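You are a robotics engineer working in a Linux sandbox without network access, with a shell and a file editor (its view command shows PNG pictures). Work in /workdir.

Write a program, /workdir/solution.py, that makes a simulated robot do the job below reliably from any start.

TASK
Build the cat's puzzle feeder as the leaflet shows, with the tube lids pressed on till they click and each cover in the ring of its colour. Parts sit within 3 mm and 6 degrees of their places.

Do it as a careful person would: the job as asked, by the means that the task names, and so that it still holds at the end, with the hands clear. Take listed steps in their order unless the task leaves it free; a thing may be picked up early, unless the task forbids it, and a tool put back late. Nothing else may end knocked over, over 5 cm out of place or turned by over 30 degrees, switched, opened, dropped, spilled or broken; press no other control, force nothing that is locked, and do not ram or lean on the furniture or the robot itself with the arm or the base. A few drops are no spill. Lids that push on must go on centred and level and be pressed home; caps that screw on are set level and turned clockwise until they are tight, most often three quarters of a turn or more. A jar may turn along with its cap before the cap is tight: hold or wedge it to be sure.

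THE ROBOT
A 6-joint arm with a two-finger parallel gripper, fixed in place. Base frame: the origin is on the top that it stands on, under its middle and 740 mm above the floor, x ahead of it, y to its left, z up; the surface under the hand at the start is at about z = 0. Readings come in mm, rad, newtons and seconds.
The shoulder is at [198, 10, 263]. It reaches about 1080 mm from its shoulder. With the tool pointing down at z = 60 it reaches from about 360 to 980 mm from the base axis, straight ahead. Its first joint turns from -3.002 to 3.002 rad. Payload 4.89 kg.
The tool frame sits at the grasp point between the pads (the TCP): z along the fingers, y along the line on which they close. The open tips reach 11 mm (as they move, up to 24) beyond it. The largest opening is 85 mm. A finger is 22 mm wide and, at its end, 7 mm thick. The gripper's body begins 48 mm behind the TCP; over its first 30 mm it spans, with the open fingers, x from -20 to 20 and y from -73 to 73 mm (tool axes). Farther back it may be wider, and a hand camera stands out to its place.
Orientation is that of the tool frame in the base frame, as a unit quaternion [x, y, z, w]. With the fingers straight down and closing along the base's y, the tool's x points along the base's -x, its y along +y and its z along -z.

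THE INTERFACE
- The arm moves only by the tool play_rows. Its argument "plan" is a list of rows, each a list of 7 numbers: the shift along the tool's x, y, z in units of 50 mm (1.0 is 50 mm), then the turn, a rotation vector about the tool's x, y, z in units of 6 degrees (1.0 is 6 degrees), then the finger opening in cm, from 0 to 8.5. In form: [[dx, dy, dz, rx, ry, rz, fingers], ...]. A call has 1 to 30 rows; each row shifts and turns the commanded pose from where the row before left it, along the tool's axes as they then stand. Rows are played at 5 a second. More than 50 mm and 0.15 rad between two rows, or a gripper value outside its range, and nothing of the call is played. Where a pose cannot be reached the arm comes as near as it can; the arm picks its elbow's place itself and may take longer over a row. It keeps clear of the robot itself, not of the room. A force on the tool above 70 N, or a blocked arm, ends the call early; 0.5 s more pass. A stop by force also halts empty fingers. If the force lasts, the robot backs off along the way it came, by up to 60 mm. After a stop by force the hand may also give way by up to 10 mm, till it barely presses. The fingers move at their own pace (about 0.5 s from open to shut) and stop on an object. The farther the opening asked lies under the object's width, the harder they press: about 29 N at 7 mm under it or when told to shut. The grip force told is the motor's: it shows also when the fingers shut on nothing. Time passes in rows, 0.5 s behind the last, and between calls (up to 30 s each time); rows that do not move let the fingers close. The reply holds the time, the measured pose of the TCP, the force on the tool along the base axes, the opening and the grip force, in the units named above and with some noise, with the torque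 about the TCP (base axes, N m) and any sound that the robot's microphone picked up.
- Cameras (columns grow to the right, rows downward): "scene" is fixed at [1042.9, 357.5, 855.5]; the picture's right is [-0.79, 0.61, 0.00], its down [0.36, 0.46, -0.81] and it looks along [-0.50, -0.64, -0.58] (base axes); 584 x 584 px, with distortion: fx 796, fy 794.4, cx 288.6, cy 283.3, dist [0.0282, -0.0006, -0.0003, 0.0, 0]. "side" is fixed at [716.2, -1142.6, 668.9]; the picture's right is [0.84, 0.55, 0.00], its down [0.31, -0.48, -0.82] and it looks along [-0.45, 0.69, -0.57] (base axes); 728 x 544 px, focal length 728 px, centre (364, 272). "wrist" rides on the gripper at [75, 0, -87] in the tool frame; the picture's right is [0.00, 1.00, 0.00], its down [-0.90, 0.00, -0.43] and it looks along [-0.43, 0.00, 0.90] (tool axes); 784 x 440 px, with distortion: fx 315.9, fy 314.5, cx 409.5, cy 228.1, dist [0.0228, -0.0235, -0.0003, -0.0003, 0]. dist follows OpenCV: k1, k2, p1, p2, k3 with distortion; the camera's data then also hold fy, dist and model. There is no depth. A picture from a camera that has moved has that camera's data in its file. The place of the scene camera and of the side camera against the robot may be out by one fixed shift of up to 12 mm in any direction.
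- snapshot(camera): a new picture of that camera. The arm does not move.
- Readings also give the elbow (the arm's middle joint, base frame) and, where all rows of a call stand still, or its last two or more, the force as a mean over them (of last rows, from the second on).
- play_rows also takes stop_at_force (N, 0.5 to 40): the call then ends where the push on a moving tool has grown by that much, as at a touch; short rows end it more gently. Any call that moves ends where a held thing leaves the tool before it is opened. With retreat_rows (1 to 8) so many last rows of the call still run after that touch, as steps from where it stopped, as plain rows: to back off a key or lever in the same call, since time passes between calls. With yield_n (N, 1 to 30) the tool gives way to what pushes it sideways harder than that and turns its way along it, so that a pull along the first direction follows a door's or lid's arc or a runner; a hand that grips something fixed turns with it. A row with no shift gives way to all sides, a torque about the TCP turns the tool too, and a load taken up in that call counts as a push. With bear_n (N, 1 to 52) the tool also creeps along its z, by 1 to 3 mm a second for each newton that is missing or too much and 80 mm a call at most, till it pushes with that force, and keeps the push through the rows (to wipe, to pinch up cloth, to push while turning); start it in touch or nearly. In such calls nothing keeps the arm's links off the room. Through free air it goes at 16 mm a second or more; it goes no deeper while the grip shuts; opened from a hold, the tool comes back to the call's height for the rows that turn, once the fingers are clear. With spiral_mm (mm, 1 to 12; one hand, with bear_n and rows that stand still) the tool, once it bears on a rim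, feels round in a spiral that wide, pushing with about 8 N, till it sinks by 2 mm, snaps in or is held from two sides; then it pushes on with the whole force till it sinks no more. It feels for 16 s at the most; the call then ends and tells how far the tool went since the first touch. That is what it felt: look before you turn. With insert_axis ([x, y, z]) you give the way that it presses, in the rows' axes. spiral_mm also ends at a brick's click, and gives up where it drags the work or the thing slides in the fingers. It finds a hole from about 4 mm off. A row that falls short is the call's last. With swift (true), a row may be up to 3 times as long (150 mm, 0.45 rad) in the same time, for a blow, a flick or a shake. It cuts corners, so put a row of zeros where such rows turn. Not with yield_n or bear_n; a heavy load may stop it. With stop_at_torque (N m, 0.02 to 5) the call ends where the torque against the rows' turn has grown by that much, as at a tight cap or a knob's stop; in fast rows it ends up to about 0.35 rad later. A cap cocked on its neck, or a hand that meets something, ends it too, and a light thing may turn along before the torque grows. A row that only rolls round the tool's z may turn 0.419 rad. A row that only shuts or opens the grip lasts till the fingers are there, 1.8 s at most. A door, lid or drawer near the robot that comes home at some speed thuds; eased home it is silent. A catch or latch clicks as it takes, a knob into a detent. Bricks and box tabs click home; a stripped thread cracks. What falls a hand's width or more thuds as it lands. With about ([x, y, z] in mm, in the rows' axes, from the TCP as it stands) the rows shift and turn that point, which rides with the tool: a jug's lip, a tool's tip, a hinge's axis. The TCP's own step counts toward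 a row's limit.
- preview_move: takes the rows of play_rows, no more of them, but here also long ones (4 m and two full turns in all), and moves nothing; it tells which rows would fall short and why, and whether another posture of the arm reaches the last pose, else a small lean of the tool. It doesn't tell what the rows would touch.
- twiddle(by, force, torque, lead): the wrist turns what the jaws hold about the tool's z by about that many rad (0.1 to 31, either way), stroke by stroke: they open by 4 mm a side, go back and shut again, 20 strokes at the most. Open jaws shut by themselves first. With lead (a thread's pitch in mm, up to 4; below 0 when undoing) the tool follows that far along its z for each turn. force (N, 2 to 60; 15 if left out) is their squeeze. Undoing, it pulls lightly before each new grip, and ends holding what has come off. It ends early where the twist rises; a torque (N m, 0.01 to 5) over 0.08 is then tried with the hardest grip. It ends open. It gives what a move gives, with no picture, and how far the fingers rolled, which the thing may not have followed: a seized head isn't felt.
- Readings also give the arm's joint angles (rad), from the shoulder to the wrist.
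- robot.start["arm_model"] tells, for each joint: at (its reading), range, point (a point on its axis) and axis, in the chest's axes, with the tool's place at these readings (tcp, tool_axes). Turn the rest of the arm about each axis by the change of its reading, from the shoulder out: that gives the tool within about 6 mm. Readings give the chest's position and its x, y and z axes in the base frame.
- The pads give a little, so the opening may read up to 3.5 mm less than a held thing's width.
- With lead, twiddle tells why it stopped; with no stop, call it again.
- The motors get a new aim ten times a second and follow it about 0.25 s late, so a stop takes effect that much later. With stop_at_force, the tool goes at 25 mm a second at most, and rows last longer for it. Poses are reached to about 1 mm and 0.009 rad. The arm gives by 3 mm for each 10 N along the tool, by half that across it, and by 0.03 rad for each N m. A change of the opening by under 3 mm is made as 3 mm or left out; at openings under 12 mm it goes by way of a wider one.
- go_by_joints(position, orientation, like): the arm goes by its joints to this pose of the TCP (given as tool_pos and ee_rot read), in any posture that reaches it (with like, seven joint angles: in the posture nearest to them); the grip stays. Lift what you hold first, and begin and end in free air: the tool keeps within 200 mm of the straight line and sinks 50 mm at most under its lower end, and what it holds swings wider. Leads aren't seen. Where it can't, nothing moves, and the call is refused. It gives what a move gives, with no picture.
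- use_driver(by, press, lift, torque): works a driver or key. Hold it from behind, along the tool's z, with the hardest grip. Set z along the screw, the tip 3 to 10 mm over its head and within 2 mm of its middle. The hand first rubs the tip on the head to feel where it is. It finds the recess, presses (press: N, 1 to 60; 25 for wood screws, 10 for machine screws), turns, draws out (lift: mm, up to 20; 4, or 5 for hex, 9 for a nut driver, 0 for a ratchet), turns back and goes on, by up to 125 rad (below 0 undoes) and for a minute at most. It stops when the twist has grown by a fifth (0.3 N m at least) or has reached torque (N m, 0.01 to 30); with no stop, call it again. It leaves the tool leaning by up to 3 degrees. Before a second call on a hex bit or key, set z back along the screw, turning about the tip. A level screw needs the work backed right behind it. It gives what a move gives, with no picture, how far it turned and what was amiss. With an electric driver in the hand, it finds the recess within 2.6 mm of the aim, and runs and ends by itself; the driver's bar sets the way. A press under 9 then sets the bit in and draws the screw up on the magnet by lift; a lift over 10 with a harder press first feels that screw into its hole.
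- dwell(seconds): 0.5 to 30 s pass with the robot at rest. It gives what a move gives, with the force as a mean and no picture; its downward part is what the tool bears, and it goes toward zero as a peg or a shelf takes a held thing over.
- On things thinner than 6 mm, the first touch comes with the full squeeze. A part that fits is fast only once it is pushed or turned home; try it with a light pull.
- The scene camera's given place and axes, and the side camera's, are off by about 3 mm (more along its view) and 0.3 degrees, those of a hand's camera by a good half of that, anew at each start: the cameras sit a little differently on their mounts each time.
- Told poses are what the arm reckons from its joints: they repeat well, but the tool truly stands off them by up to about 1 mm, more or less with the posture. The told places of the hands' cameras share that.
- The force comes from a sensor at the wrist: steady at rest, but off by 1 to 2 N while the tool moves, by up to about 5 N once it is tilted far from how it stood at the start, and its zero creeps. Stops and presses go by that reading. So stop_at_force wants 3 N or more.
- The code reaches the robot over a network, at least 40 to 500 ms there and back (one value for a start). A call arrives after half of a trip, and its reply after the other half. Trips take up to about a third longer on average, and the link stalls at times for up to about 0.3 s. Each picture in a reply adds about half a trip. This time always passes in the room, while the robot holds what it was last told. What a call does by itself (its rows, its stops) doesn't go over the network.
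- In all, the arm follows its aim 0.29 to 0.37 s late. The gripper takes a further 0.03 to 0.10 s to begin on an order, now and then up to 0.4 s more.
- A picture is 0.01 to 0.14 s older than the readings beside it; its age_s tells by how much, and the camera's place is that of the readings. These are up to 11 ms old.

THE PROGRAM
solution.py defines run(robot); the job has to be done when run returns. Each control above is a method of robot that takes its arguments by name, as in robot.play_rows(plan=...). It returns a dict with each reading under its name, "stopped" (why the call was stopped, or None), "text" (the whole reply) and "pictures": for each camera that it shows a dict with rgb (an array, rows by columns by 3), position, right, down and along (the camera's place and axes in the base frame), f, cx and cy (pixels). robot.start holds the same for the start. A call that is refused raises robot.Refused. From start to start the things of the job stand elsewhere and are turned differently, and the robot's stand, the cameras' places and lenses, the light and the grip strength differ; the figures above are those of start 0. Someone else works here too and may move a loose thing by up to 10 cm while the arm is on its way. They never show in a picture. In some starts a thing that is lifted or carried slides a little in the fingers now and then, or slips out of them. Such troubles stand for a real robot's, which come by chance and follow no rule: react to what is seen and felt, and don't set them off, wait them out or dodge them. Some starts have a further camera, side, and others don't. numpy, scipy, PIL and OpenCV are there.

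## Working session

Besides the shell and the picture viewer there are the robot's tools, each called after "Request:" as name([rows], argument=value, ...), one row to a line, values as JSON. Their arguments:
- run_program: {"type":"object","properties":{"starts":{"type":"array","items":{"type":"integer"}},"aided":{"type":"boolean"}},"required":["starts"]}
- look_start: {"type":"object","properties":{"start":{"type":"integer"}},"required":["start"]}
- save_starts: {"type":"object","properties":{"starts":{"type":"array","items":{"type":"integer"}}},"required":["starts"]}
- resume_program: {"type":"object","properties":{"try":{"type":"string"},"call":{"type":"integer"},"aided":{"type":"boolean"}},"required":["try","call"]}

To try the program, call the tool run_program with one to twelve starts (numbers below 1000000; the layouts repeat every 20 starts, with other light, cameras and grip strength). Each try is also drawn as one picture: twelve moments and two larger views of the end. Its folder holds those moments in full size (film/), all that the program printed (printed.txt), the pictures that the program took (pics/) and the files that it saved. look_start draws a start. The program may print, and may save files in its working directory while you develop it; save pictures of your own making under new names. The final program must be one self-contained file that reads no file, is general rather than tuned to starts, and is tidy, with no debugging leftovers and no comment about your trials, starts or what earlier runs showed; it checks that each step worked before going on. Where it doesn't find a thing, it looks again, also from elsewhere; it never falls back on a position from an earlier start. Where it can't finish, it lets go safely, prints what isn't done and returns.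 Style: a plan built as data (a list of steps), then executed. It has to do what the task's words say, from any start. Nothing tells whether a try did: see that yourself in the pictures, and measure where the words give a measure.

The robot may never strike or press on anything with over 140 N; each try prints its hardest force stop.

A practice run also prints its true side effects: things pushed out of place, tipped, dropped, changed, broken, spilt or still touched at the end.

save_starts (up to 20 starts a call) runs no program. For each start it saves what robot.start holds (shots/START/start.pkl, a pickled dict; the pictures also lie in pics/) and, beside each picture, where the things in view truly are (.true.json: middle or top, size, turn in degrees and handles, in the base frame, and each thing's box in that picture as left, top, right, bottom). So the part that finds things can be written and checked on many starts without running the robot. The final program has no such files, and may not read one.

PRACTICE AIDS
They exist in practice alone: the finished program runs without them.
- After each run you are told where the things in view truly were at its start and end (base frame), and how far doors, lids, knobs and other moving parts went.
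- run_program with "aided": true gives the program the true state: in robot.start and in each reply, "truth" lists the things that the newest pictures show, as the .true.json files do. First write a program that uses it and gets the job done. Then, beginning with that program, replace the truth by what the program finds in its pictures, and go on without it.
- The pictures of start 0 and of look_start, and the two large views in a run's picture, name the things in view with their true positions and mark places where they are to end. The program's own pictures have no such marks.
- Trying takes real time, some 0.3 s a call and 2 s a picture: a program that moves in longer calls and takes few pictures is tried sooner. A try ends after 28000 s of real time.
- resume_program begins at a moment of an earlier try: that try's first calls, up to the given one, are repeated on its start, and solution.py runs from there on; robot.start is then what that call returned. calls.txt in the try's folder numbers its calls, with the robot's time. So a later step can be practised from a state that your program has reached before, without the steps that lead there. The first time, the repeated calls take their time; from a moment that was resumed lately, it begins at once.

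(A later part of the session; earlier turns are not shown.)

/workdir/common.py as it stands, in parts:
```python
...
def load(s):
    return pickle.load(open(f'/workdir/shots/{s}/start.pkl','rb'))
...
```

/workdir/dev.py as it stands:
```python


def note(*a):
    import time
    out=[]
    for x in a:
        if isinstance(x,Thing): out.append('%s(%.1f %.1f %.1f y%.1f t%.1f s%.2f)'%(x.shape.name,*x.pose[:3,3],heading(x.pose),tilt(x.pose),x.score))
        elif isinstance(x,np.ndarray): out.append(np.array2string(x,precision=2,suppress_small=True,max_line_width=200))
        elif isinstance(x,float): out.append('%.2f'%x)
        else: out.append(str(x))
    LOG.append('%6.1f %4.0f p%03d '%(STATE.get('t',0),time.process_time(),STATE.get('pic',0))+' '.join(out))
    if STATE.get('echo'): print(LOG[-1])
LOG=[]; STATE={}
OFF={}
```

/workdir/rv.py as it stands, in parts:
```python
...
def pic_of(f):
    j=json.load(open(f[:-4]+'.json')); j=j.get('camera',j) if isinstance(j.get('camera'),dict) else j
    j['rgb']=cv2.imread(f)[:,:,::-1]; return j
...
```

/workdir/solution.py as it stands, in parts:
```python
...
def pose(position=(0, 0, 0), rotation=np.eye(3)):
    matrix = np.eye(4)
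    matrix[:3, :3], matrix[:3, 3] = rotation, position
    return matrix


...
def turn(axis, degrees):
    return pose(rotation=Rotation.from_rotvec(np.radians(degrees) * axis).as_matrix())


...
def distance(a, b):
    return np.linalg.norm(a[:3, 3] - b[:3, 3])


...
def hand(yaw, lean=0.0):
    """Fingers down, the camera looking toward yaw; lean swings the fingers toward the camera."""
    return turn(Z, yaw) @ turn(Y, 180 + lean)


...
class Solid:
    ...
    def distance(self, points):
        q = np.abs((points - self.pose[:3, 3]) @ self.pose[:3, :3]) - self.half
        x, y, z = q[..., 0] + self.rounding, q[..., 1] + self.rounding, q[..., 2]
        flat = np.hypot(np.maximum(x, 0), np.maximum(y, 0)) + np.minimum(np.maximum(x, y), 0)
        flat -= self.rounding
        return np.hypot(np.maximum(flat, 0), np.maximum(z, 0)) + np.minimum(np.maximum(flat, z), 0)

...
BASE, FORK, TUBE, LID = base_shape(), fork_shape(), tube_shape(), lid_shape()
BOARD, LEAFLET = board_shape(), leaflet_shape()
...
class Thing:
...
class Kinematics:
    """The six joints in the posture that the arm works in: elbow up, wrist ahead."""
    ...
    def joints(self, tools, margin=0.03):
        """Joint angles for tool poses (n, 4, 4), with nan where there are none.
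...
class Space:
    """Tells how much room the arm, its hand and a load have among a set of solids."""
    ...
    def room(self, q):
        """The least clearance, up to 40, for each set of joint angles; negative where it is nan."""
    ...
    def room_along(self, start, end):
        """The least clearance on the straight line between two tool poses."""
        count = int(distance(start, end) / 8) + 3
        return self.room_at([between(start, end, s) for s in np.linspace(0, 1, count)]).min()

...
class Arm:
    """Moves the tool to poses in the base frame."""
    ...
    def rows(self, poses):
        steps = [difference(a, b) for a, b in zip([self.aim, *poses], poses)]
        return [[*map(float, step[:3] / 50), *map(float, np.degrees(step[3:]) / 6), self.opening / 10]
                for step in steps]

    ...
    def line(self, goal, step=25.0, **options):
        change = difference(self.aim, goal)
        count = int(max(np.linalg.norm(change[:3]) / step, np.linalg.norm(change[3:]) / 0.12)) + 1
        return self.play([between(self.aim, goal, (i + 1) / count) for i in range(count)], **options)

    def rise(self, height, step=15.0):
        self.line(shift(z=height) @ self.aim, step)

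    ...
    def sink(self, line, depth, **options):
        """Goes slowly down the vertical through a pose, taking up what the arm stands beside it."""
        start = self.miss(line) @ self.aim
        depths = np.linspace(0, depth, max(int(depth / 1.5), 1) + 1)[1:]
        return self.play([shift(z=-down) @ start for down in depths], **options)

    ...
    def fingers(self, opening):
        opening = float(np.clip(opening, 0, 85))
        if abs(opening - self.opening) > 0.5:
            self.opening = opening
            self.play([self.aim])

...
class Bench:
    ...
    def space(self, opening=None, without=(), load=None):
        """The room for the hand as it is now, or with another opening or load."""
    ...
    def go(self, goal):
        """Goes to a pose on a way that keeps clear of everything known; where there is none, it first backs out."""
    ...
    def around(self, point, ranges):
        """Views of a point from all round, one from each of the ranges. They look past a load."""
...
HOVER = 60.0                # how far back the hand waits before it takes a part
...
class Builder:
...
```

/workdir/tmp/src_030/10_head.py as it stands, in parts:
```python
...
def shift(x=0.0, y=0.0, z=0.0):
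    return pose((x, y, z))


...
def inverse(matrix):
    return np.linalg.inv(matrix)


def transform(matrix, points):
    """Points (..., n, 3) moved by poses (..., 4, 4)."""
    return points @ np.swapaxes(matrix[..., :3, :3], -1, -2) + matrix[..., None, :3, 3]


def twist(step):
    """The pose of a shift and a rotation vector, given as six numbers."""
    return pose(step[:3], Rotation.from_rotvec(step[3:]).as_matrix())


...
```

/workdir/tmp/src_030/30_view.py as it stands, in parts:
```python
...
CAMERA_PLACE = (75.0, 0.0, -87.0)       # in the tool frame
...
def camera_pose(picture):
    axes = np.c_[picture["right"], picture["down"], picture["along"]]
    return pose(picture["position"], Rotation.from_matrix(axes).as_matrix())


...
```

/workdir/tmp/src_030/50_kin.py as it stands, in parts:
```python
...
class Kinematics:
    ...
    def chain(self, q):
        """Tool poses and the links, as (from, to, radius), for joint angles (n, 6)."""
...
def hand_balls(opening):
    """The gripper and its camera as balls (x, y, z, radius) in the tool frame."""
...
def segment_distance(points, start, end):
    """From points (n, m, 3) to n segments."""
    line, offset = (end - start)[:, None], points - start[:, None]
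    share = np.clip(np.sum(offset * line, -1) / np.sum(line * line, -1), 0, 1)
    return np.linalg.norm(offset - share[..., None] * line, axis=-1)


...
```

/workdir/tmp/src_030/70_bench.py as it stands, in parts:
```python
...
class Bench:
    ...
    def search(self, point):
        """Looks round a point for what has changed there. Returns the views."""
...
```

View /workdir/tmp/a.png

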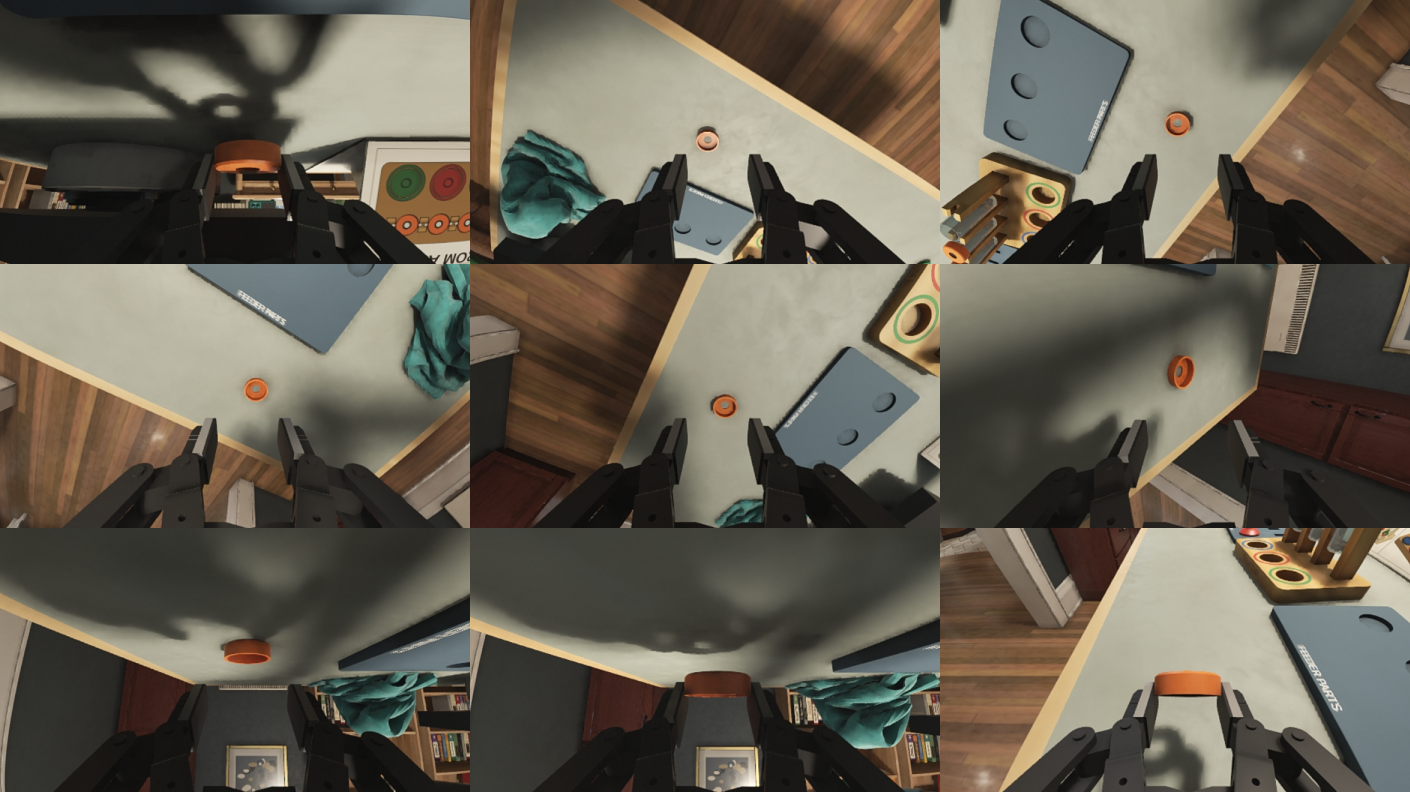

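```bash
cd /workdir; cat > tmp/r1.py <<'EOF'


def run(robot):
    import pickle
    s0=pickle.load(open('/workdir/runs/028_start111/model.pkl','rb'))
    r=robot.start
    print(r['text'][:900])
    k=Kinematics(s0)
    def show(r):
        t=pose(r["tool_pos"], Rotation.from_quat(r["ee_rot"]).as_matrix())
        key=[x for x in r if 'joint' in x][0]
        print(np.round(t[:3,3],1),np.round(t[:3,2],2),'q',np.round(r[key],2),'model',np.round(k.joints(t[None],-1)[0],2),r.get('stopped'),r['ft_force'],r['grip_width'])
    print([x for x in r])
    show(r)
EOF
cat src/*.py dev.py tmp/r1.py > solution.py; python3 - <<'EOF'
import pickle
c=pickle.load(open('/workdir/runs/028_start111/calls.pkl','rb'))
print(c[0][3].keys()); print(c[0][3]['text'])
EOF
```

```text
dict_keys(['stopped', 'text', 'time_s', 'tool_pos', 'ee_rot', 'ft_force', 'ft_torque', 'grip_width', 'finger_force', 'joint angles', 'elbow', "joints allow a turn about the tool's z of", 'chest position', 'chest axes'])
time_s: 1.1
tool_pos: [456.2, -297.0, 370.4]
ee_rot: [0.0, 1.0, -0.001, 0.0]
ft_force: [-1.0, -0.4, 0.3]
ft_torque: [0.05, -0.14, -0.02]
grip_width: 85.1
finger_force: 0.1
joint angles: [-0.918, -0.019, 0.0, 1.784, 1.766, 1.571, -0.918]
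elbow: [60.8, 11.3, 687.9]
joints allow a turn about the tool's z of: [3.84, -2.094]
chest position: [0.0, 0.1, 263.0]
chest axes: [[1.0, 0.0, 0.0], [0.0, 1.0, 0.0], [0.0, 0.0, 1.0]]
```

```bash
cd /workdir; cat > tmp/r1.py <<'EOF'


def run(robot):
    r=robot.start
    print(r['text'][:700])
EOF
cat src/*.py dev.py tmp/r1.py > solution.py
```

```text
(no output)
```

Request:
resume_program(try="031_start331", call=306, aided=true)

```text
start 331: the program ran to its end; ended at 704 s after 0 calls; force stops 0; side effects: cat lid2 is still touched; picture: runs/032_start331/film.png
truly, at the start (base frame, mm): puzzle feeder base middle [353.0, -500.0, 12.0], turned 96.0 degrees; bamboo fork middle [582.0, -899.0, 58.0], turned 180.0 degrees; bamboo fork middle [305.0, -815.0, 64.0], turned 90.0 degrees; bamboo fork middle [305.0, -755.0, 64.0], turned 90.0 degrees; bamboo fork middle [499.0, -606.0, 58.0], turned -164.0 degrees; treat tube middle [307.0, -303.0, 45.0], turned 90.0 degrees; treat tube middle [307.0, -215.0, 45.0], turned 90.0 degrees; treat tube middle [467.0, -23.0, 39.0], turned 75.0 degrees; blue well cover middle [389.0, -785.0, 26.0], turned 90.0 degrees; red well cover middle [389.0, -700.0, 26.0], turned 90.0 degrees; green well cover middle [493.0, -927.0, 20.0], turned -88.0 degrees; tube lid middle [389.0, -295.0, 19.0], turned 90.0 degrees; tube lid middle [509.0, -255.0, 7.0], turned -37.0 degrees; tube lid middle [169.0, -151.0, 7.0], turned -56.0 degrees; puzzle feeder leaflet middle [27.0, -469.0, 133.0], turned 89.0 degrees; feeder fork board middle [345.0, -785.0, 6.0], turned 90.0 degrees
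truly, at the end (base frame, mm): puzzle feeder base middle [353.0, -500.0, 12.0], turned 96.0 degrees; bamboo fork middle [304.0, -411.0, 64.0], turned 95.0 degrees; bamboo fork middle [310.0, -473.0, 64.0], turned 96.0 degrees; bamboo fork middle [322.0, -596.0, 64.0], turned 96.0 degrees; bamboo fork middle [316.0, -535.0, 64.0], turned 96.0 degrees; treat tube middle [319.0, -566.0, 93.0], turned 96.0 degrees; treat tube middle [313.0, -504.0, 93.0], turned 95.0 degrees; treat tube middle [307.0, -443.0, 93.0], turned 96.0 degrees; blue well cover middle [389.0, -785.0, 26.0], turned 90.0 degrees; red well cover middle [389.0, -700.0, 26.0], turned 90.0 degrees; green well cover middle [493.0, -927.0, 20.0], turned -88.0 degrees; tube lid middle [319.0, -566.0, 128.0], turned 141.0 degrees; tube lid middle [313.0, -504.0, 128.0], turned -1.0 degrees; tube lid middle [564.0, -216.0, 75.0], turned 178.0 degrees; feeder tube board middle [345.0, -215.0, 6.0], turned 90.0 degrees; teal t-shirt middle [293.0, 79.0, 34.0], its own corners (two of the hem, then the upper outer ends) [[293.0, 148.0, 2.0], [293.0, 91.0, 1.0], [199.0, 50.0, 1.0], [375.0, 138.0, 5.0]], the middle of its top edge [288.0, -12.0, 2.0], 21% lying open
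time_s: 703.3
tool_pos: [566.2, -195.8, 77.9]
ee_rot: [-0.585, 0.655, -0.321, -0.355]
ft_force: [2.7, 1.6, -1.3]
ft_torque: [-0.26, 0.2, -0.28]
grip_width: 42.8
finger_force: 42.9
joint angles: [-0.244, 0.785, 0.0, 2.066, 3.063, 2.553, -1.819]
elbow: [353.0, -66.1, 563.9]
joints allow a turn about the tool's z of: [4.887, -1.222]
chest position: [0.0, -0.0, 263.0]
chest axes: [[1.0, 0.0001, 0.0], [-0.0001, 1.0, 0.0], [0.0, 0.0, 1.0]]
```

```bash
cd /workdir; export OMP_NUM_THREADS=1 OPENBLAS_NUM_THREADS=1; cat > t55.py <<'EOF'
from rv import *
s0=pickle.load(open('/workdir/runs/028_start111/model.pkl','rb')); k=Kinematics(s0)
print(np.array(s0['arm_model']['range']))
t=pose([566.2,-195.8,77.9],Rotation.from_quat([-0.585, 0.655, -0.321, -0.355]).as_matrix())
print(t[:3,:3],k.joints(t[None]))
p=pic_of('/workdir/runs/031_start331/pics/350_wrist.png'); told=pose(CAMERA_PLACE,Rotation.from_matrix(np.array([[0,1,0],[-0.9,0,-0.43],[-0.43,0,0.9]]).T).as_matrix())
t=camera_pose(p)@inverse(told)
for dz in (0,-10,-32,-40,-50):
    q=k.joints((shift(z=dz)@t)[None],-1); tl,links=k.chain(q); print(dz,q[0],[ (round(min(a[0,2],b[0,2])-r)) for a,b,r in links])
for back in (25,60): print(back,k.joints((shift(z=-40)@t@shift(z=-back))[None],-1))
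# refusals and joint ranges in all logged runs
import collections
for d in sorted(glob.glob('/workdir/runs/02[0-8]_start*')):
    if not os.path.exists(d+'/calls.pkl'): continue
    C=pickle.load(open(d+'/calls.pkl','rb'))
    for c in C:
        r=c[3]
        if 'out of reach' in r.get('text',''):
            print(d[-12:],r['time_s'],np.array(r['tool_pos']),np.delete(r['joint angles'],2),re.search(r'out of reach.*',r['text']).group(0)[44:190])
EOF
python3 t55.py
```

```text
[[-2.97  2.97]
 [-1.66  1.95]
 [ 0.    0.  ]
 [ 0.03  2.86]
 [-1.15  4.76]
 [-2.97  2.97]
 [-3.05  3.05]]
[[-0.06 -0.99 -0.09]
 [-0.54  0.11 -0.84]
 [ 0.84 -0.01 -0.54]] [[-0.24  0.78  2.07  3.06  2.55 -1.82]]
0 [-0.12  0.93  2.08  3.27  2.73 -1.85] [201, 209, 87, 457, 86, 82, 62]
-10 [-0.12  0.96  2.07  3.28  2.73 -1.85] [201, 209, 77, 448, 76, 72, 52]
-32 [-0.12  1.01  2.05  3.32  2.73 -1.85] [201, 209, 55, 427, 54, 50, 30]
-40 [-0.12  1.04  2.04  3.33  2.73 -1.85] [201, 209, 47, 420, 46, 42, 22]
-50 [-0.12  1.06  2.02  3.34  2.73 -1.85] [201, 209, 37, 410, 36, 32, 12]
25 [[-0.07  0.98  2.05  3.19  2.74 -1.74]]
60 [[-0.01  0.91  2.06  2.97  2.74 -1.57]]
028_start112 3.0 [  57.7 -431.8  455.4] [-1.89 -0.19  1.72  1.53  1.57 -1.89] an: row 3 (row 3: the arm would meet the robot's body; short by 4.0 mm and 0.0 rad)
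```

```bash
cd /workdir; cat > tmp/r1.py <<'EOF'


def run(robot):
    r=robot.start
    print(' | '.join(l for l in r['text'].splitlines() if not l.startswith(('chest','elbow','ft_torque')))[:900])
EOF
cat src/*.py dev.py tmp/r1.py > solution.py
```

```text
(no output)
```

Request:
resume_program(try="031_start331", call=313, aided=true)

```text
start 331: the program ran to its end; ended at 712 s after 0 calls; force stops 0; side effects: none; picture: runs/033_start331/film.png
truly, at the start (base frame, mm): puzzle feeder base middle [353.0, -500.0, 12.0], turned 96.0 degrees; bamboo fork middle [582.0, -899.0, 58.0], turned 180.0 degrees; bamboo fork middle [305.0, -815.0, 64.0], turned 90.0 degrees; bamboo fork middle [305.0, -755.0, 64.0], turned 90.0 degrees; bamboo fork middle [499.0, -606.0, 58.0], turned -164.0 degrees; treat tube middle [307.0, -303.0, 45.0], turned 90.0 degrees; treat tube middle [307.0, -215.0, 45.0], turned 90.0 degrees; treat tube middle [467.0, -23.0, 39.0], turned 75.0 degrees; blue well cover middle [389.0, -785.0, 26.0], turned 90.0 degrees; red well cover middle [389.0, -700.0, 26.0], turned 90.0 degrees; green well cover middle [493.0, -927.0, 20.0], turned -88.0 degrees; tube lid middle [389.0, -295.0, 19.0], turned 90.0 degrees; tube lid middle [509.0, -255.0, 7.0], turned -37.0 degrees; tube lid middle [169.0, -151.0, 7.0], turned -56.0 degrees; puzzle feeder leaflet middle [27.0, -469.0, 133.0], turned 89.0 degrees; feeder fork board middle [345.0, -785.0, 6.0], turned 90.0 degrees
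truly, at the end (base frame, mm): 
time_s: 711.6 | tool_pos: [537.5, -162.2, 334.3] | ee_rot: [0.664, -0.656, -0.213, -0.288] | ft_force: [-1.9, -1.3, 0.3] | grip_width: 55.6 | finger_force: 0.0 | joint angles: [-0.86, 0.19, 0.0, 1.679, 1.335, 1.044, -2.592] | joints allow a turn about the tool's z of: [5.585, -0.349]
```

```bash
cd /workdir; ls runs/033_start331 runs/033_start331/film; tail -3 runs/033_start331/calls.txt; wc -l runs/033_start331/calls.txt runs/032_start331/calls.txt
```

```text
runs/033_start331:
calls.txt
film
film.png
printed.txt
solution.py

runs/033_start331/film:
00_695s.png
01_695s.png
02_695s.png
03_695s.png
04_695s.png
05_695s.png
06_712s.png
07_712s.png
08_712s.png
09_712s.png
10_712s.png
11_712s.png
311 708.2 s play_rows
312 709.6 s play_rows
313 711.6 s play_rows
  313 runs/033_start331/calls.txt
  306 runs/032_start331/calls.txt
  619 total
```

View /workdir/runs/033_start331/film.png

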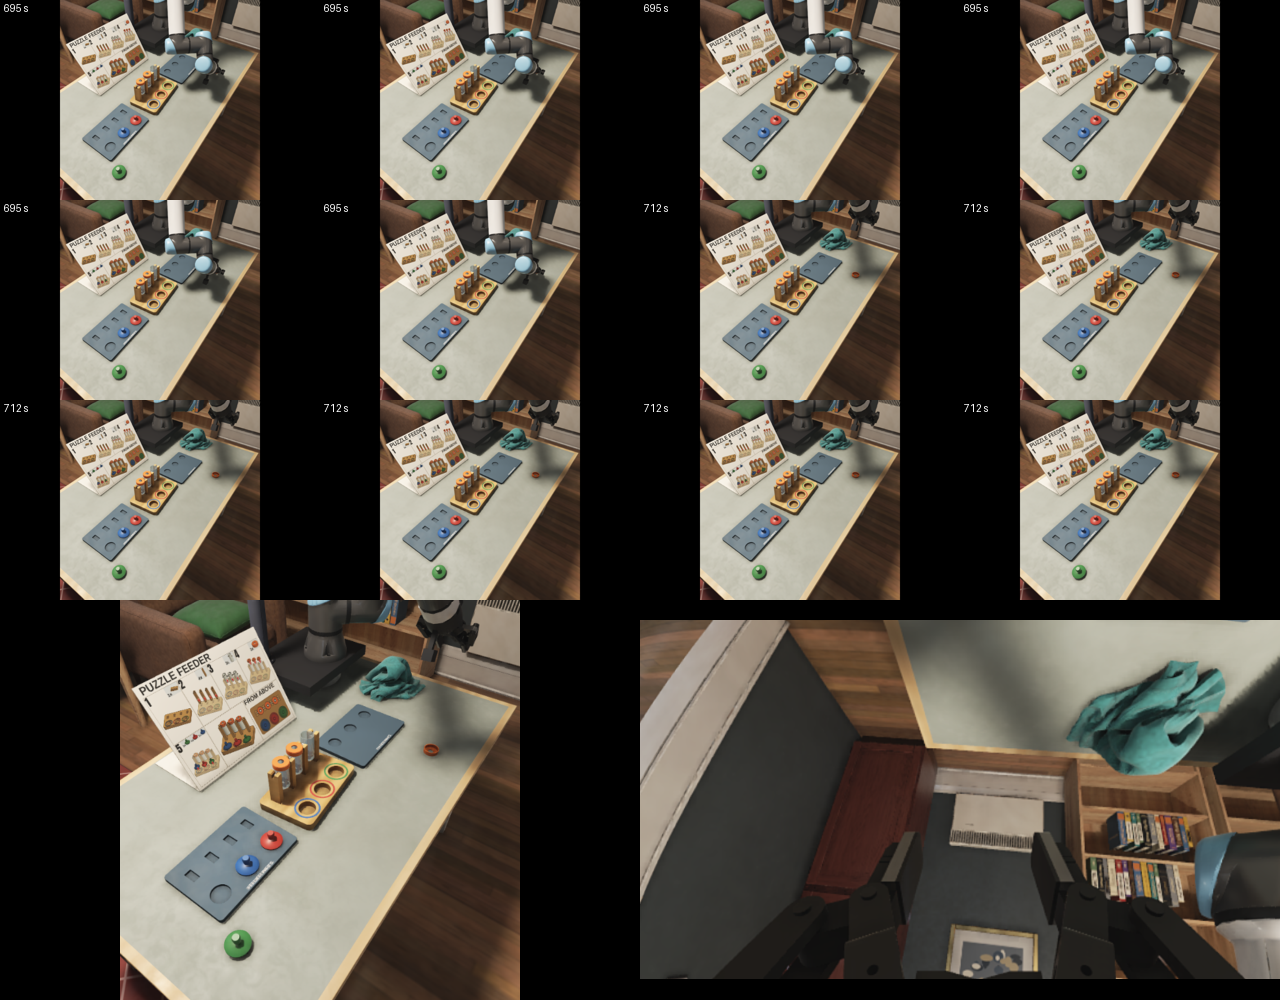

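```bash
cd /workdir; cat > tmp/r1.py <<'EOF'


def run(robot):
    import pickle,json,re
    r=dict(robot.start); r.update(pickle.load(open('/workdir/runs/028_start111/model.pkl','rb')))
    r['pictures']=robot.snapshot(camera='wrist')['pictures']
    class R:
        start=r; Refused=robot.Refused
        def play_rows(s,**k):
            o=robot.play_rows(**k); m=re.search(r'out of reach.*',o['text'])
            print(len(k['plan']),o['time_s'],o['tool_pos'],np.delete(o['joint angles'],2).round(2),o['ft_force'],o['grip_width'],(o['stopped'] or '')[:60],m.group(0)[40:300] if m else '')
            return o
    arm=Arm(R()); arm.opening=34.3
    print(arm.tool[:3,3],r['joint angles'])
    p=json.load(open('/workdir/runs/031_start331/pics/350_wrist.json'))
    t=camera_pose(p)@inverse(arm.mount.told)
    if distance(arm.tool,t)>70: return
    try:
        arm.line(t,20)
        tool=shift(z=-40)@t
        arm.line(shift(z=30) @ tool, 10)
        if not arm.line(shift(z=8) @ tool, 3, stop_at_force=4):
            arm.sink(tool, 18, stop_at_force=3.5)
        arm.fingers(55.3)
        print(robot.preview_move(plan=[[0,0,-0.3,0,0,0,5.5]]*4)['text'][:600])
        arm.line(arm.aim @ shift(z=-HOVER), 15)
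    except Trouble as e: print(e)
    print(robot.preview_move(plan=arm.rows([shift(z=15*i)@arm.aim for i in range(1,5)]))['text'][:600])
EOF
cat src/*.py dev.py tmp/r1.py > solution.py
```

```text
(no output)
```

Request:
resume_program(try="031_start331", call=306, aided=true)

```text
start 331: the program ran to its end; ended at 715 s after 9 calls; force stops 0; side effects: none; picture: runs/034_start331/film.png
truly, at the start (base frame, mm): puzzle feeder base middle [353.0, -500.0, 12.0], turned 96.0 degrees; bamboo fork middle [582.0, -899.0, 58.0], turned 180.0 degrees; bamboo fork middle [305.0, -815.0, 64.0], turned 90.0 degrees; bamboo fork middle [305.0, -755.0, 64.0], turned 90.0 degrees; bamboo fork middle [499.0, -606.0, 58.0], turned -164.0 degrees; treat tube middle [307.0, -303.0, 45.0], turned 90.0 degrees; treat tube middle [307.0, -215.0, 45.0], turned 90.0 degrees; treat tube middle [467.0, -23.0, 39.0], turned 75.0 degrees; blue well cover middle [389.0, -785.0, 26.0], turned 90.0 degrees; red well cover middle [389.0, -700.0, 26.0], turned 90.0 degrees; green well cover middle [493.0, -927.0, 20.0], turned -88.0 degrees; tube lid middle [389.0, -295.0, 19.0], turned 90.0 degrees; tube lid middle [509.0, -255.0, 7.0], turned -37.0 degrees; tube lid middle [169.0, -151.0, 7.0], turned -56.0 degrees; puzzle feeder leaflet middle [27.0, -469.0, 133.0], turned 89.0 degrees; feeder fork board middle [345.0, -785.0, 6.0], turned 90.0 degrees
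truly, at the end (base frame, mm): puzzle feeder base middle [353.0, -500.0, 12.0], turned 96.0 degrees; bamboo fork middle [304.0, -411.0, 64.0], turned 95.0 degrees; bamboo fork middle [310.0, -473.0, 64.0], turned 96.0 degrees; bamboo fork middle [322.0, -596.0, 64.0], turned 96.0 degrees; bamboo fork middle [316.0, -535.0, 64.0], turned 96.0 degrees; treat tube middle [319.0, -566.0, 93.0], turned 96.0 degrees; treat tube middle [313.0, -504.0, 93.0], turned 95.0 degrees; treat tube middle [307.0, -443.0, 93.0], turned 96.0 degrees; blue well cover middle [389.0, -785.0, 26.0], turned 90.0 degrees; red well cover middle [389.0, -700.0, 26.0], turned 90.0 degrees; green well cover middle [493.0, -927.0, 20.0], turned -88.0 degrees; tube lid middle [319.0, -566.0, 128.0], turned 141.0 degrees; tube lid middle [313.0, -504.0, 128.0], turned -1.0 degrees; tube lid middle [563.0, -144.0, 7.0], turned 163.0 degrees; feeder tube board middle [345.0, -215.0, 6.0], turned 90.0 degrees; teal t-shirt middle [293.0, 79.0, 34.0], its own corners (two of the hem, then the upper outer ends) [[293.0, 148.0, 2.0], [293.0, 91.0, 1.0], [199.0, 50.0, 1.0], [375.0, 138.0, 5.0]], the middle of its top edge [288.0, -12.0, 2.0], 21% lying open
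[ 566.1 -195.9   77.9] [-0.246, 0.784, 0.0, 2.068, 3.068, 2.55, -1.82]
3 705.5 [560.3, -147.2, 59.0] [-0.12  0.93  2.08  3.27  2.72 -1.86] [2.7, 2.3, -0.3] 42.4  
2 706.9 [560.3, -147.6, 49.2] [-0.12  0.96  2.07  3.29  2.72 -1.86] [2.5, 2.2, -0.9] 42.4  
8 709.5 [560.9, -148.1, 27.8] [-0.12  1.02  2.05  3.32  2.72 -1.86] [2.9, 1.9, -0.7] 42.4  
12 711.7 [560.2, -147.6, 20.4] [-0.12  1.03  2.04  3.33  2.72 -1.86] [2.7, 1.5, 0.6] 42.4 stopped in row 7: the force on the tool changed by as much a 
1 713.1 [560.2, -147.5, 20.3] [-0.12  1.03  2.04  3.33  2.72 -1.86] [2.7, 1.4, -0.2] 55.6  
would fall short: row 1, 2, 3, 4 (row 1: the arm would meet the robot's body; short by 9.0 mm and 0.0 rad; no clear posture reaches the last pose from here; it does with the tool turned by [0.0, -0.105, 0.244] rad about the base axes)
5 714.6 [560.3, -147.5, 20.4] [-0.12  1.03  2.04  3.33  2.72 -1.86] [2.6, 1.5, -1.2] 55.6 stopped in row 1: the arm was blocked (arm near the robot's  rm can: row 1 (row 1: the arm would meet the robot's body; short by 8.0 mm and 0.0 rad)
stopped in row 1: the arm was blocked (arm near the robot's body); the commanded pose is now the measured one
would fall short: row 3, 4 (row 3: the arm would meet the robot's body; short by 4.0 mm and 0.0 rad; no clear posture reaches the last pose from here; it does with the tool turned by [0.0, -0.105, 0.244] rad about the base axes)
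```

```bash
cd /workdir; export OMP_NUM_THREADS=1 OPENBLAS_NUM_THREADS=1; cat > t56.py <<'EOF'
from rv import *
s0=pickle.load(open('/workdir/runs/028_start111/model.pkl','rb')); k=Kinematics(s0)
print(k.offsets,k.upper,k.fore,k.wrist,k.tool,k.origin)
def selfgap(q,op=55):
    q=np.atleast_2d(q); tools,links=k.chain(q); B=hand_balls(op); P=transform(tools,B[:,:3])
    g=np.array([segment_distance(P,a,b)-B[:,3]-r for a,b,r in links[:3]])
    return g.min((0,2)),[ (np.unravel_index(np.argmin(g[:,i]),g[:,i].shape)[0],B[np.unravel_index(np.argmin(g[:,i]),g[:,i].shape)[1]]) for i in range(len(q))]
t=pose([560.2,-147.5,20.3],k.chain(np.array([[-0.12,1.03,2.04,3.33,2.72,-1.86]]))[0][0,:3,:3])
for n,T in [('at',t),('back7',t@shift(z=-7)),('back15',t@shift(z=-15)),('back60',t@shift(z=-60)),('up15',shift(z=15)@t),('up30',shift(z=30)@t),('up41',shift(z=41)@t),('up45',shift(z=45)@t),('up60',shift(z=60)@t)]:
    q=k.joints(T[None],-1); print(n,q[0],selfgap(q))
Q=[]
for d in sorted(glob.glob('/workdir/runs/02[0-8]_start*')):
    if os.path.exists(d+'/calls.pkl'):
        for c in pickle.load(open(d+'/calls.pkl','rb')):
            if 'joint angles' in c[3] and not c[3].get('stopped'): Q.append(np.delete(c[3]['joint angles'],2))
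Q=np.array(Q); print(len(Q)); print(np.percentile(Q,[0,.1,1,50,99,99.9,100],axis=0))
g,_=selfgap(Q); print(np.percentile(g,[0,.1,1,5,50])); print(Q[np.argsort(g)[:8]])
EOF
python3 t56.py
```

```text
[138.03   6.96   6.96 133.93] 425.0677215981789 392.0250653909079 100.02310999999995 242.04398 [ 60.    0.1 263. ]
at [-0.12  1.03  2.04  3.33  2.72 -1.86] (array([15.75]), [(np.int64(2), array([  6. ,  56.6, -80. ,  15. ]))])
back7 [-0.11  1.02  2.05  3.29  2.72 -1.83] (array([15.76]), [(np.int64(2), array([  6. ,  56.6, -80. ,  15. ]))])
back15 [-0.09  1.    2.05  3.25  2.73 -1.79] (array([15.91]), [(np.int64(2), array([  6. ,  56.6, -80. ,  15. ]))])
back60 [-0.01  0.91  2.07  2.98  2.74 -1.58] (array([19.46]), [(np.int64(2), array([  6. ,  56.6, -80. ,  15. ]))])
up15 [-0.12  0.99  2.06  3.31  2.72 -1.86] (array([15.75]), [(np.int64(2), array([  6. ,  56.6, -80. ,  15. ]))])
up30 [-0.12  0.95  2.07  3.28  2.72 -1.86] (array([15.75]), [(np.int64(2), array([  6. ,  56.6, -80. ,  15. ]))])
up41 [-0.12  0.92  2.08  3.26  2.72 -1.86] (array([15.75]), [(np.int64(2), array([  6. ,  56.6, -80. ,  15. ]))])
up45 [-0.12  0.91  2.09  3.26  2.72 -1.86] (array([15.75]), [(np.int64(2), array([  6. ,  56.6, -80. ,  15. ]))])
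up60 [-0.12  0.87  2.1   3.23  2.72 -1.86] (array([15.75]), [(np.int64(2), array([  6. ,  56.6, -80. ,  15. ]))])
10630
[[-1.97 -1.    0.2   0.34  0.39 -2.97]
 [-1.74 -0.84  0.22  0.42  0.6  -2.97]
 [-1.65 -0.61  0.34  1.37  1.18 -2.95]
 [-1.32  0.43  1.83  2.18  1.57  0.24]
 [-0.25  1.34  2.68  3.01  2.    2.9 ]
 [-0.04  1.5   2.74  3.34  2.31  2.96]
 [-0.01  1.55  2.74  3.73  2.55  2.97]]
[  6.87  21.96  78.15 104.62 129.12]
[[-0.25  1.16  1.    0.6   2.35  0.01]
 [-0.25  1.17  1.01  0.61  2.35  0.01]
 [-0.2   1.32  0.73  0.55  2.29 -0.03]
 [-0.2   1.32  0.73  0.55  2.29 -0.04]
 [-0.27  1.37  0.58  0.39  2.1  -0.01]
 [-0.25  1.15  1.04  0.68  2.35 -0.04]
 [-0.27  1.37  0.58  0.39  2.1  -0.01]
 [-0.25  1.18  1.03  0.71  2.35 -0.04]]
```

```bash
cd /workdir; export OMP_NUM_THREADS=1 OPENBLAS_NUM_THREADS=1; cat > t57.py <<'EOF'
from rv import *
C=pickle.load(open('/workdir/runs/028_start112/calls.pkl','rb'))
for c in C[:6]:
    n,k,aim,r=c; T=aim.copy()
    for row in k['plan']: T=T@twist(np.r_[np.array(row[:3])*50,np.radians(np.array(row[3:6])*6)])
    print(len(k['plan']),aim[:3,3],T[:3,3],r['tool_pos'],r['stopped'],[l for l in r['text'].splitlines() if 'reach' in l or 'command' in l])
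for d in sorted(glob.glob('/workdir/runs/0*_start*')):
    if os.path.exists(d+'/calls.pkl'):
        try: C=pickle.load(open(d+'/calls.pkl','rb'))
        except Exception: continue
        for i,c in enumerate(C):
            r=c[-1]
            if isinstance(r,dict) and ('out of reach' in r.get('text','') or 'blocked' in r.get('text','')): print(d[-12:],i,r['time_s'],r['tool_pos'],np.delete(r['joint angles'],2),[l[:170] for l in r['text'].splitlines() if 'reach' in l or 'command' in l])
EOF
python3 t57.py | cut -c1-420 | head -24; head -8 runs/031_start338/calls.txt
```

```text
5 [  57.2 -431.1  247.4] [  57.2 -431.1  370. ] [57.4, -430.8, 370.0] None []
27 [  57.2 -431.1  370. ] [450.  40. 390.] [57.7, -431.8, 455.4] None ["out of reach, approached as far as the arm can: row 3 (row 3: the arm would meet the robot's body; short by 4.0 mm and 0.0 rad)"]
30 [  57.7 -431.8  455.4] [ 195.23 -433.35  238.48] [194.7, -432.6, 238.5] None []
2 [ 195.23 -433.35  238.48] [ 190.22 -431.48  221.37] [189.7, -430.9, 221.5] None []
16 [ 190.22 -431.48  221.37] [290.  10. 390.] [288.8, 10.7, 390.0] None []
9 [290.  10. 390.] [ 230. -230.  390.] [229.4, -229.4, 389.7] None []
s/019_start2 218 688.6 [325.0, -131.9, 73.3] [-0.64  0.3   2.78  3.27  1.91 -2.76] ["out of reach, approached as far as the arm can: row 5 (row 5: the arm would meet the robot's body; short by 4.0 mm and 0.0 rad)"]
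s/019_start2 236 748.7 [325.0, -135.5, 68.8] [-0.67  0.32  2.78  3.29  1.89 -2.8 ] ["out of reach, approached as far as the arm can: row 6 (row 6: the arm would meet the robot's body; short by 3.0 mm and 0.0 rad)"]
028_start112 1 3.0 [57.7, -431.8, 455.4] [-1.89 -0.19  1.72  1.53  1.57 -1.89] ["out of reach, approached as far as the arm can: row 3 (row 3: the arm would meet the robot's body; short by 4.0 mm and 0.0 rad)"]
1 1.3 s play_rows
2 7.5 s play_rows
3 7.9 s snapshot
4 13.0 s play_rows
5 13.4 s snapshot
6 16.0 s play_rows
7 16.3 s snapshot
8 19.4 s play_rows
```

```bash
cd /workdir; cat > tmp/r1.py <<'EOF'


def run(robot):
    import pickle,json,re
    r=dict(robot.start); r.update(pickle.load(open('/workdir/runs/028_start111/model.pkl','rb')))
    r['pictures']=robot.snapshot(camera='wrist')['pictures']
    class Stop(BaseException): pass
    class R:
        start=r; Refused=robot.Refused; loud=False; snapshot=staticmethod(robot.snapshot)
        def play_rows(s,**k):
            if s.loud: print('  PRE',robot.preview_move(plan=k['plan'])['text'][:150])
            o=robot.play_rows(**k); m=re.search(r'out of reach.*',o['text'])
            if s.loud: print(len(k['plan']),np.round(k['plan'][0],2),o['time_s'],o['tool_pos'],np.delete(o['joint angles'],2).round(2),o['ft_force'],o['grip_width'],(o['stopped'] or '')[:70],m.group(0)[48:160] if m else '')
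            if 'limit' in (o['stopped'] or ''): raise Stop()
            return o
    rr=R(); b=Builder(rr); arm=b.arm; arm.opening=34.3
    b.bench.things=[Thing(LEAFLET,shift(27,-469)@turn(Z,89),.7),Thing(BASE,shift(353,-500)@turn(Z,96),.8)]
    p=json.load(open('/workdir/runs/031_start331/pics/350_wrist.json'))
    t=camera_pose(p)@inverse(arm.mount.told)
    if distance(arm.tool,t)>70: return
    try:
        arm.line(t,20)
        tool=shift(z=-40)@t
        arm.line(shift(z=30) @ tool, 10)
        if not arm.line(shift(z=8) @ tool, 3, stop_at_force=4):
            arm.sink(tool, 18, stop_at_force=3.5)
        arm.fingers(55.3)
        rr.loud=True
        arm.line(arm.aim @ shift(z=-HOVER), 15)
    except Trouble as e: print(e)
    try:
        for i in range(4):
            try:
                arm.fingers(max(arm.opening, arm.width + 8))
                if b.bench.space().room_along(arm.aim, shift(z=60) @ arm.aim) > -3: arm.rise(60)
                b.bench.around(np.array([560,-150,20.]),(350,)); break
            except Trouble as e: print(e)
    except Stop: pass
EOF
cat src/*.py dev.py tmp/r1.py > solution.py
```

```text
(no output)
```

Request:
resume_program(try="031_start331", call=306, aided=true)

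```text
start 331: the program ran to its end; ended at 721 s after 13 calls; force stops 0; side effects: none; picture: runs/035_start331/film.png
truly, at the start (base frame, mm): puzzle feeder base middle [353.0, -500.0, 12.0], turned 96.0 degrees; bamboo fork middle [582.0, -899.0, 58.0], turned 180.0 degrees; bamboo fork middle [305.0, -815.0, 64.0], turned 90.0 degrees; bamboo fork middle [305.0, -755.0, 64.0], turned 90.0 degrees; bamboo fork middle [499.0, -606.0, 58.0], turned -164.0 degrees; treat tube middle [307.0, -303.0, 45.0], turned 90.0 degrees; treat tube middle [307.0, -215.0, 45.0], turned 90.0 degrees; treat tube middle [467.0, -23.0, 39.0], turned 75.0 degrees; blue well cover middle [389.0, -785.0, 26.0], turned 90.0 degrees; red well cover middle [389.0, -700.0, 26.0], turned 90.0 degrees; green well cover middle [493.0, -927.0, 20.0], turned -88.0 degrees; tube lid middle [389.0, -295.0, 19.0], turned 90.0 degrees; tube lid middle [509.0, -255.0, 7.0], turned -37.0 degrees; tube lid middle [169.0, -151.0, 7.0], turned -56.0 degrees; puzzle feeder leaflet middle [27.0, -469.0, 133.0], turned 89.0 degrees; feeder fork board middle [345.0, -785.0, 6.0], turned 90.0 degrees
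truly, at the end (base frame, mm): puzzle feeder base middle [353.0, -500.0, 12.0], turned 96.0 degrees; bamboo fork middle [304.0, -411.0, 64.0], turned 95.0 degrees; bamboo fork middle [310.0, -473.0, 64.0], turned 96.0 degrees; bamboo fork middle [322.0, -596.0, 64.0], turned 96.0 degrees; bamboo fork middle [316.0, -535.0, 64.0], turned 96.0 degrees; treat tube middle [319.0, -566.0, 93.0], turned 96.0 degrees; treat tube middle [313.0, -504.0, 93.0], turned 95.0 degrees; treat tube middle [307.0, -443.0, 93.0], turned 96.0 degrees; blue well cover middle [389.0, -785.0, 26.0], turned 90.0 degrees; red well cover middle [389.0, -700.0, 26.0], turned 90.0 degrees; green well cover middle [493.0, -927.0, 20.0], turned -88.0 degrees; tube lid middle [319.0, -566.0, 128.0], turned 141.0 degrees; tube lid middle [313.0, -504.0, 128.0], turned -1.0 degrees; tube lid middle [562.0, -154.0, 7.0], turned -162.0 degrees; feeder tube board middle [345.0, -215.0, 6.0], turned 90.0 degrees
  PRE would fall short: row 1, 2, 3, 4, 5 (row 1: the arm would meet the robot's body; short by 8.0 mm and 0.0 rad; no clear posture reaches the last pose f
5 [-0.    0.   -0.24 -0.    0.    0.    5.53] 714.9 [560.3, -147.1, 19.5] [-0.12  1.03  2.04  3.32  2.72 -1.85] [2.3, 1.5, -0.5] 55.6 stopped in row 2: the arm was blocked (arm near the robot's body); the row 1 (row 1: the arm would meet the robot's body; short by 8.0 mm and 0.0 rad)
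stopped in row 2: the arm was blocked (arm near the robot's body); the commanded pose is now the measured one
  PRE every row is in reach
1 [ 0.   -0.    0.    0.    0.   -0.    6.36] 716.7 [560.4, -147.4, 18.5] [-0.12  1.03  2.04  3.32  2.72 -1.84] [9.7, -1.0, 0.6] 63.2  
  PRE every row is in reach
11 [ 0.28 -0.34  0.3  -0.26 -1.13 -0.36  6.36] 720.4 [559.1, -226.7, 248.9] [-0.67  0.21  1.86  2.07  1.57 -2.23] [0.0, 0.5, -0.5] 63.6
```

```bash
cd /workdir; cat > tmp/r2.py <<'EOF'


def run(robot):
    import pickle,re
    b=Builder(robot); arm=b.arm; k=arm.kinematics
    arm.rise(max(370 - arm.aim[2, 3], 0), 30)
    b.bench.go(pose((560,-300,520))@hand(0))
    rng=np.random.default_rng(1); out=[]
    def gap(q,op):
        tools,links=k.chain(q); B=hand_balls(op); P=transform(tools,B[:,:3])
        return np.array([segment_distance(P,a,b)-B[:,3]-r for a,b,r in links[:3]]).min((0,2))
    for op in (85.,30.):
        arm.fingers(op); q0=k.joints(arm.aim[None])[0]; n=0
        sp=Space(k,[],op)
        while n<(330 if op==85 else 150):
            q1=np.array([rng.uniform(-2,.3),rng.uniform(-1,1.4),rng.uniform(.3,2.77),rng.uniform(-1,4.6),rng.uniform(.35,2.79),rng.uniform(-2.9,2.9)])
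            kind='self' if n%3 or op<85 else 'stand'
            if kind=='self': q1[:2]=q0[0],rng.uniform(-.2,.5)
            Q=np.linspace(q0,q1,300); g=gap(Q,op); r=sp.room(Q)
            tl=k.chain(Q)[0]
            if kind=='self':
                if g.min()>10: continue
                i0=np.argmax(g<60); i1=np.argmax(g<max(-15,g.min()+.01))
                if (r[:i1]<np.minimum(g[:i1],39)-1).any(): continue
            else:
                if r.min()>-10 or g.min()<60: continue
                i0=np.argmax(r<39); i1=np.argmax(r<max(-35,r.min()+.01))
                if tl[:i1+1,2,3].min()<200: continue
            if i0<3 or i1<=i0: continue
            idx=np.r_[np.linspace(0,i0,13)[1:],np.linspace(i0,i1,19)[1:]]
            QQ=q0+np.outer(idx/299,q1-q0); T=list(k.chain(QQ)[0])
            try: t=robot.preview_move(plan=arm.rows(T))['text']
            except robot.Refused as e: t='refused '+str(e)
            out.append((kind,op,QQ,t)); n+=1
    pickle.dump(out,open('prev.pkl','wb'))
EOF
cat src/*.py dev.py tmp/r2.py > solution.py
```

```text
(no output)
```

Request:
run_program(starts=[11], aided=true)

```text
start 11: the simulator could not run this start; take another
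```

Request:
run_program(starts=[111], aided=true)

```text
start 111: the simulator could not run this start; take another
```

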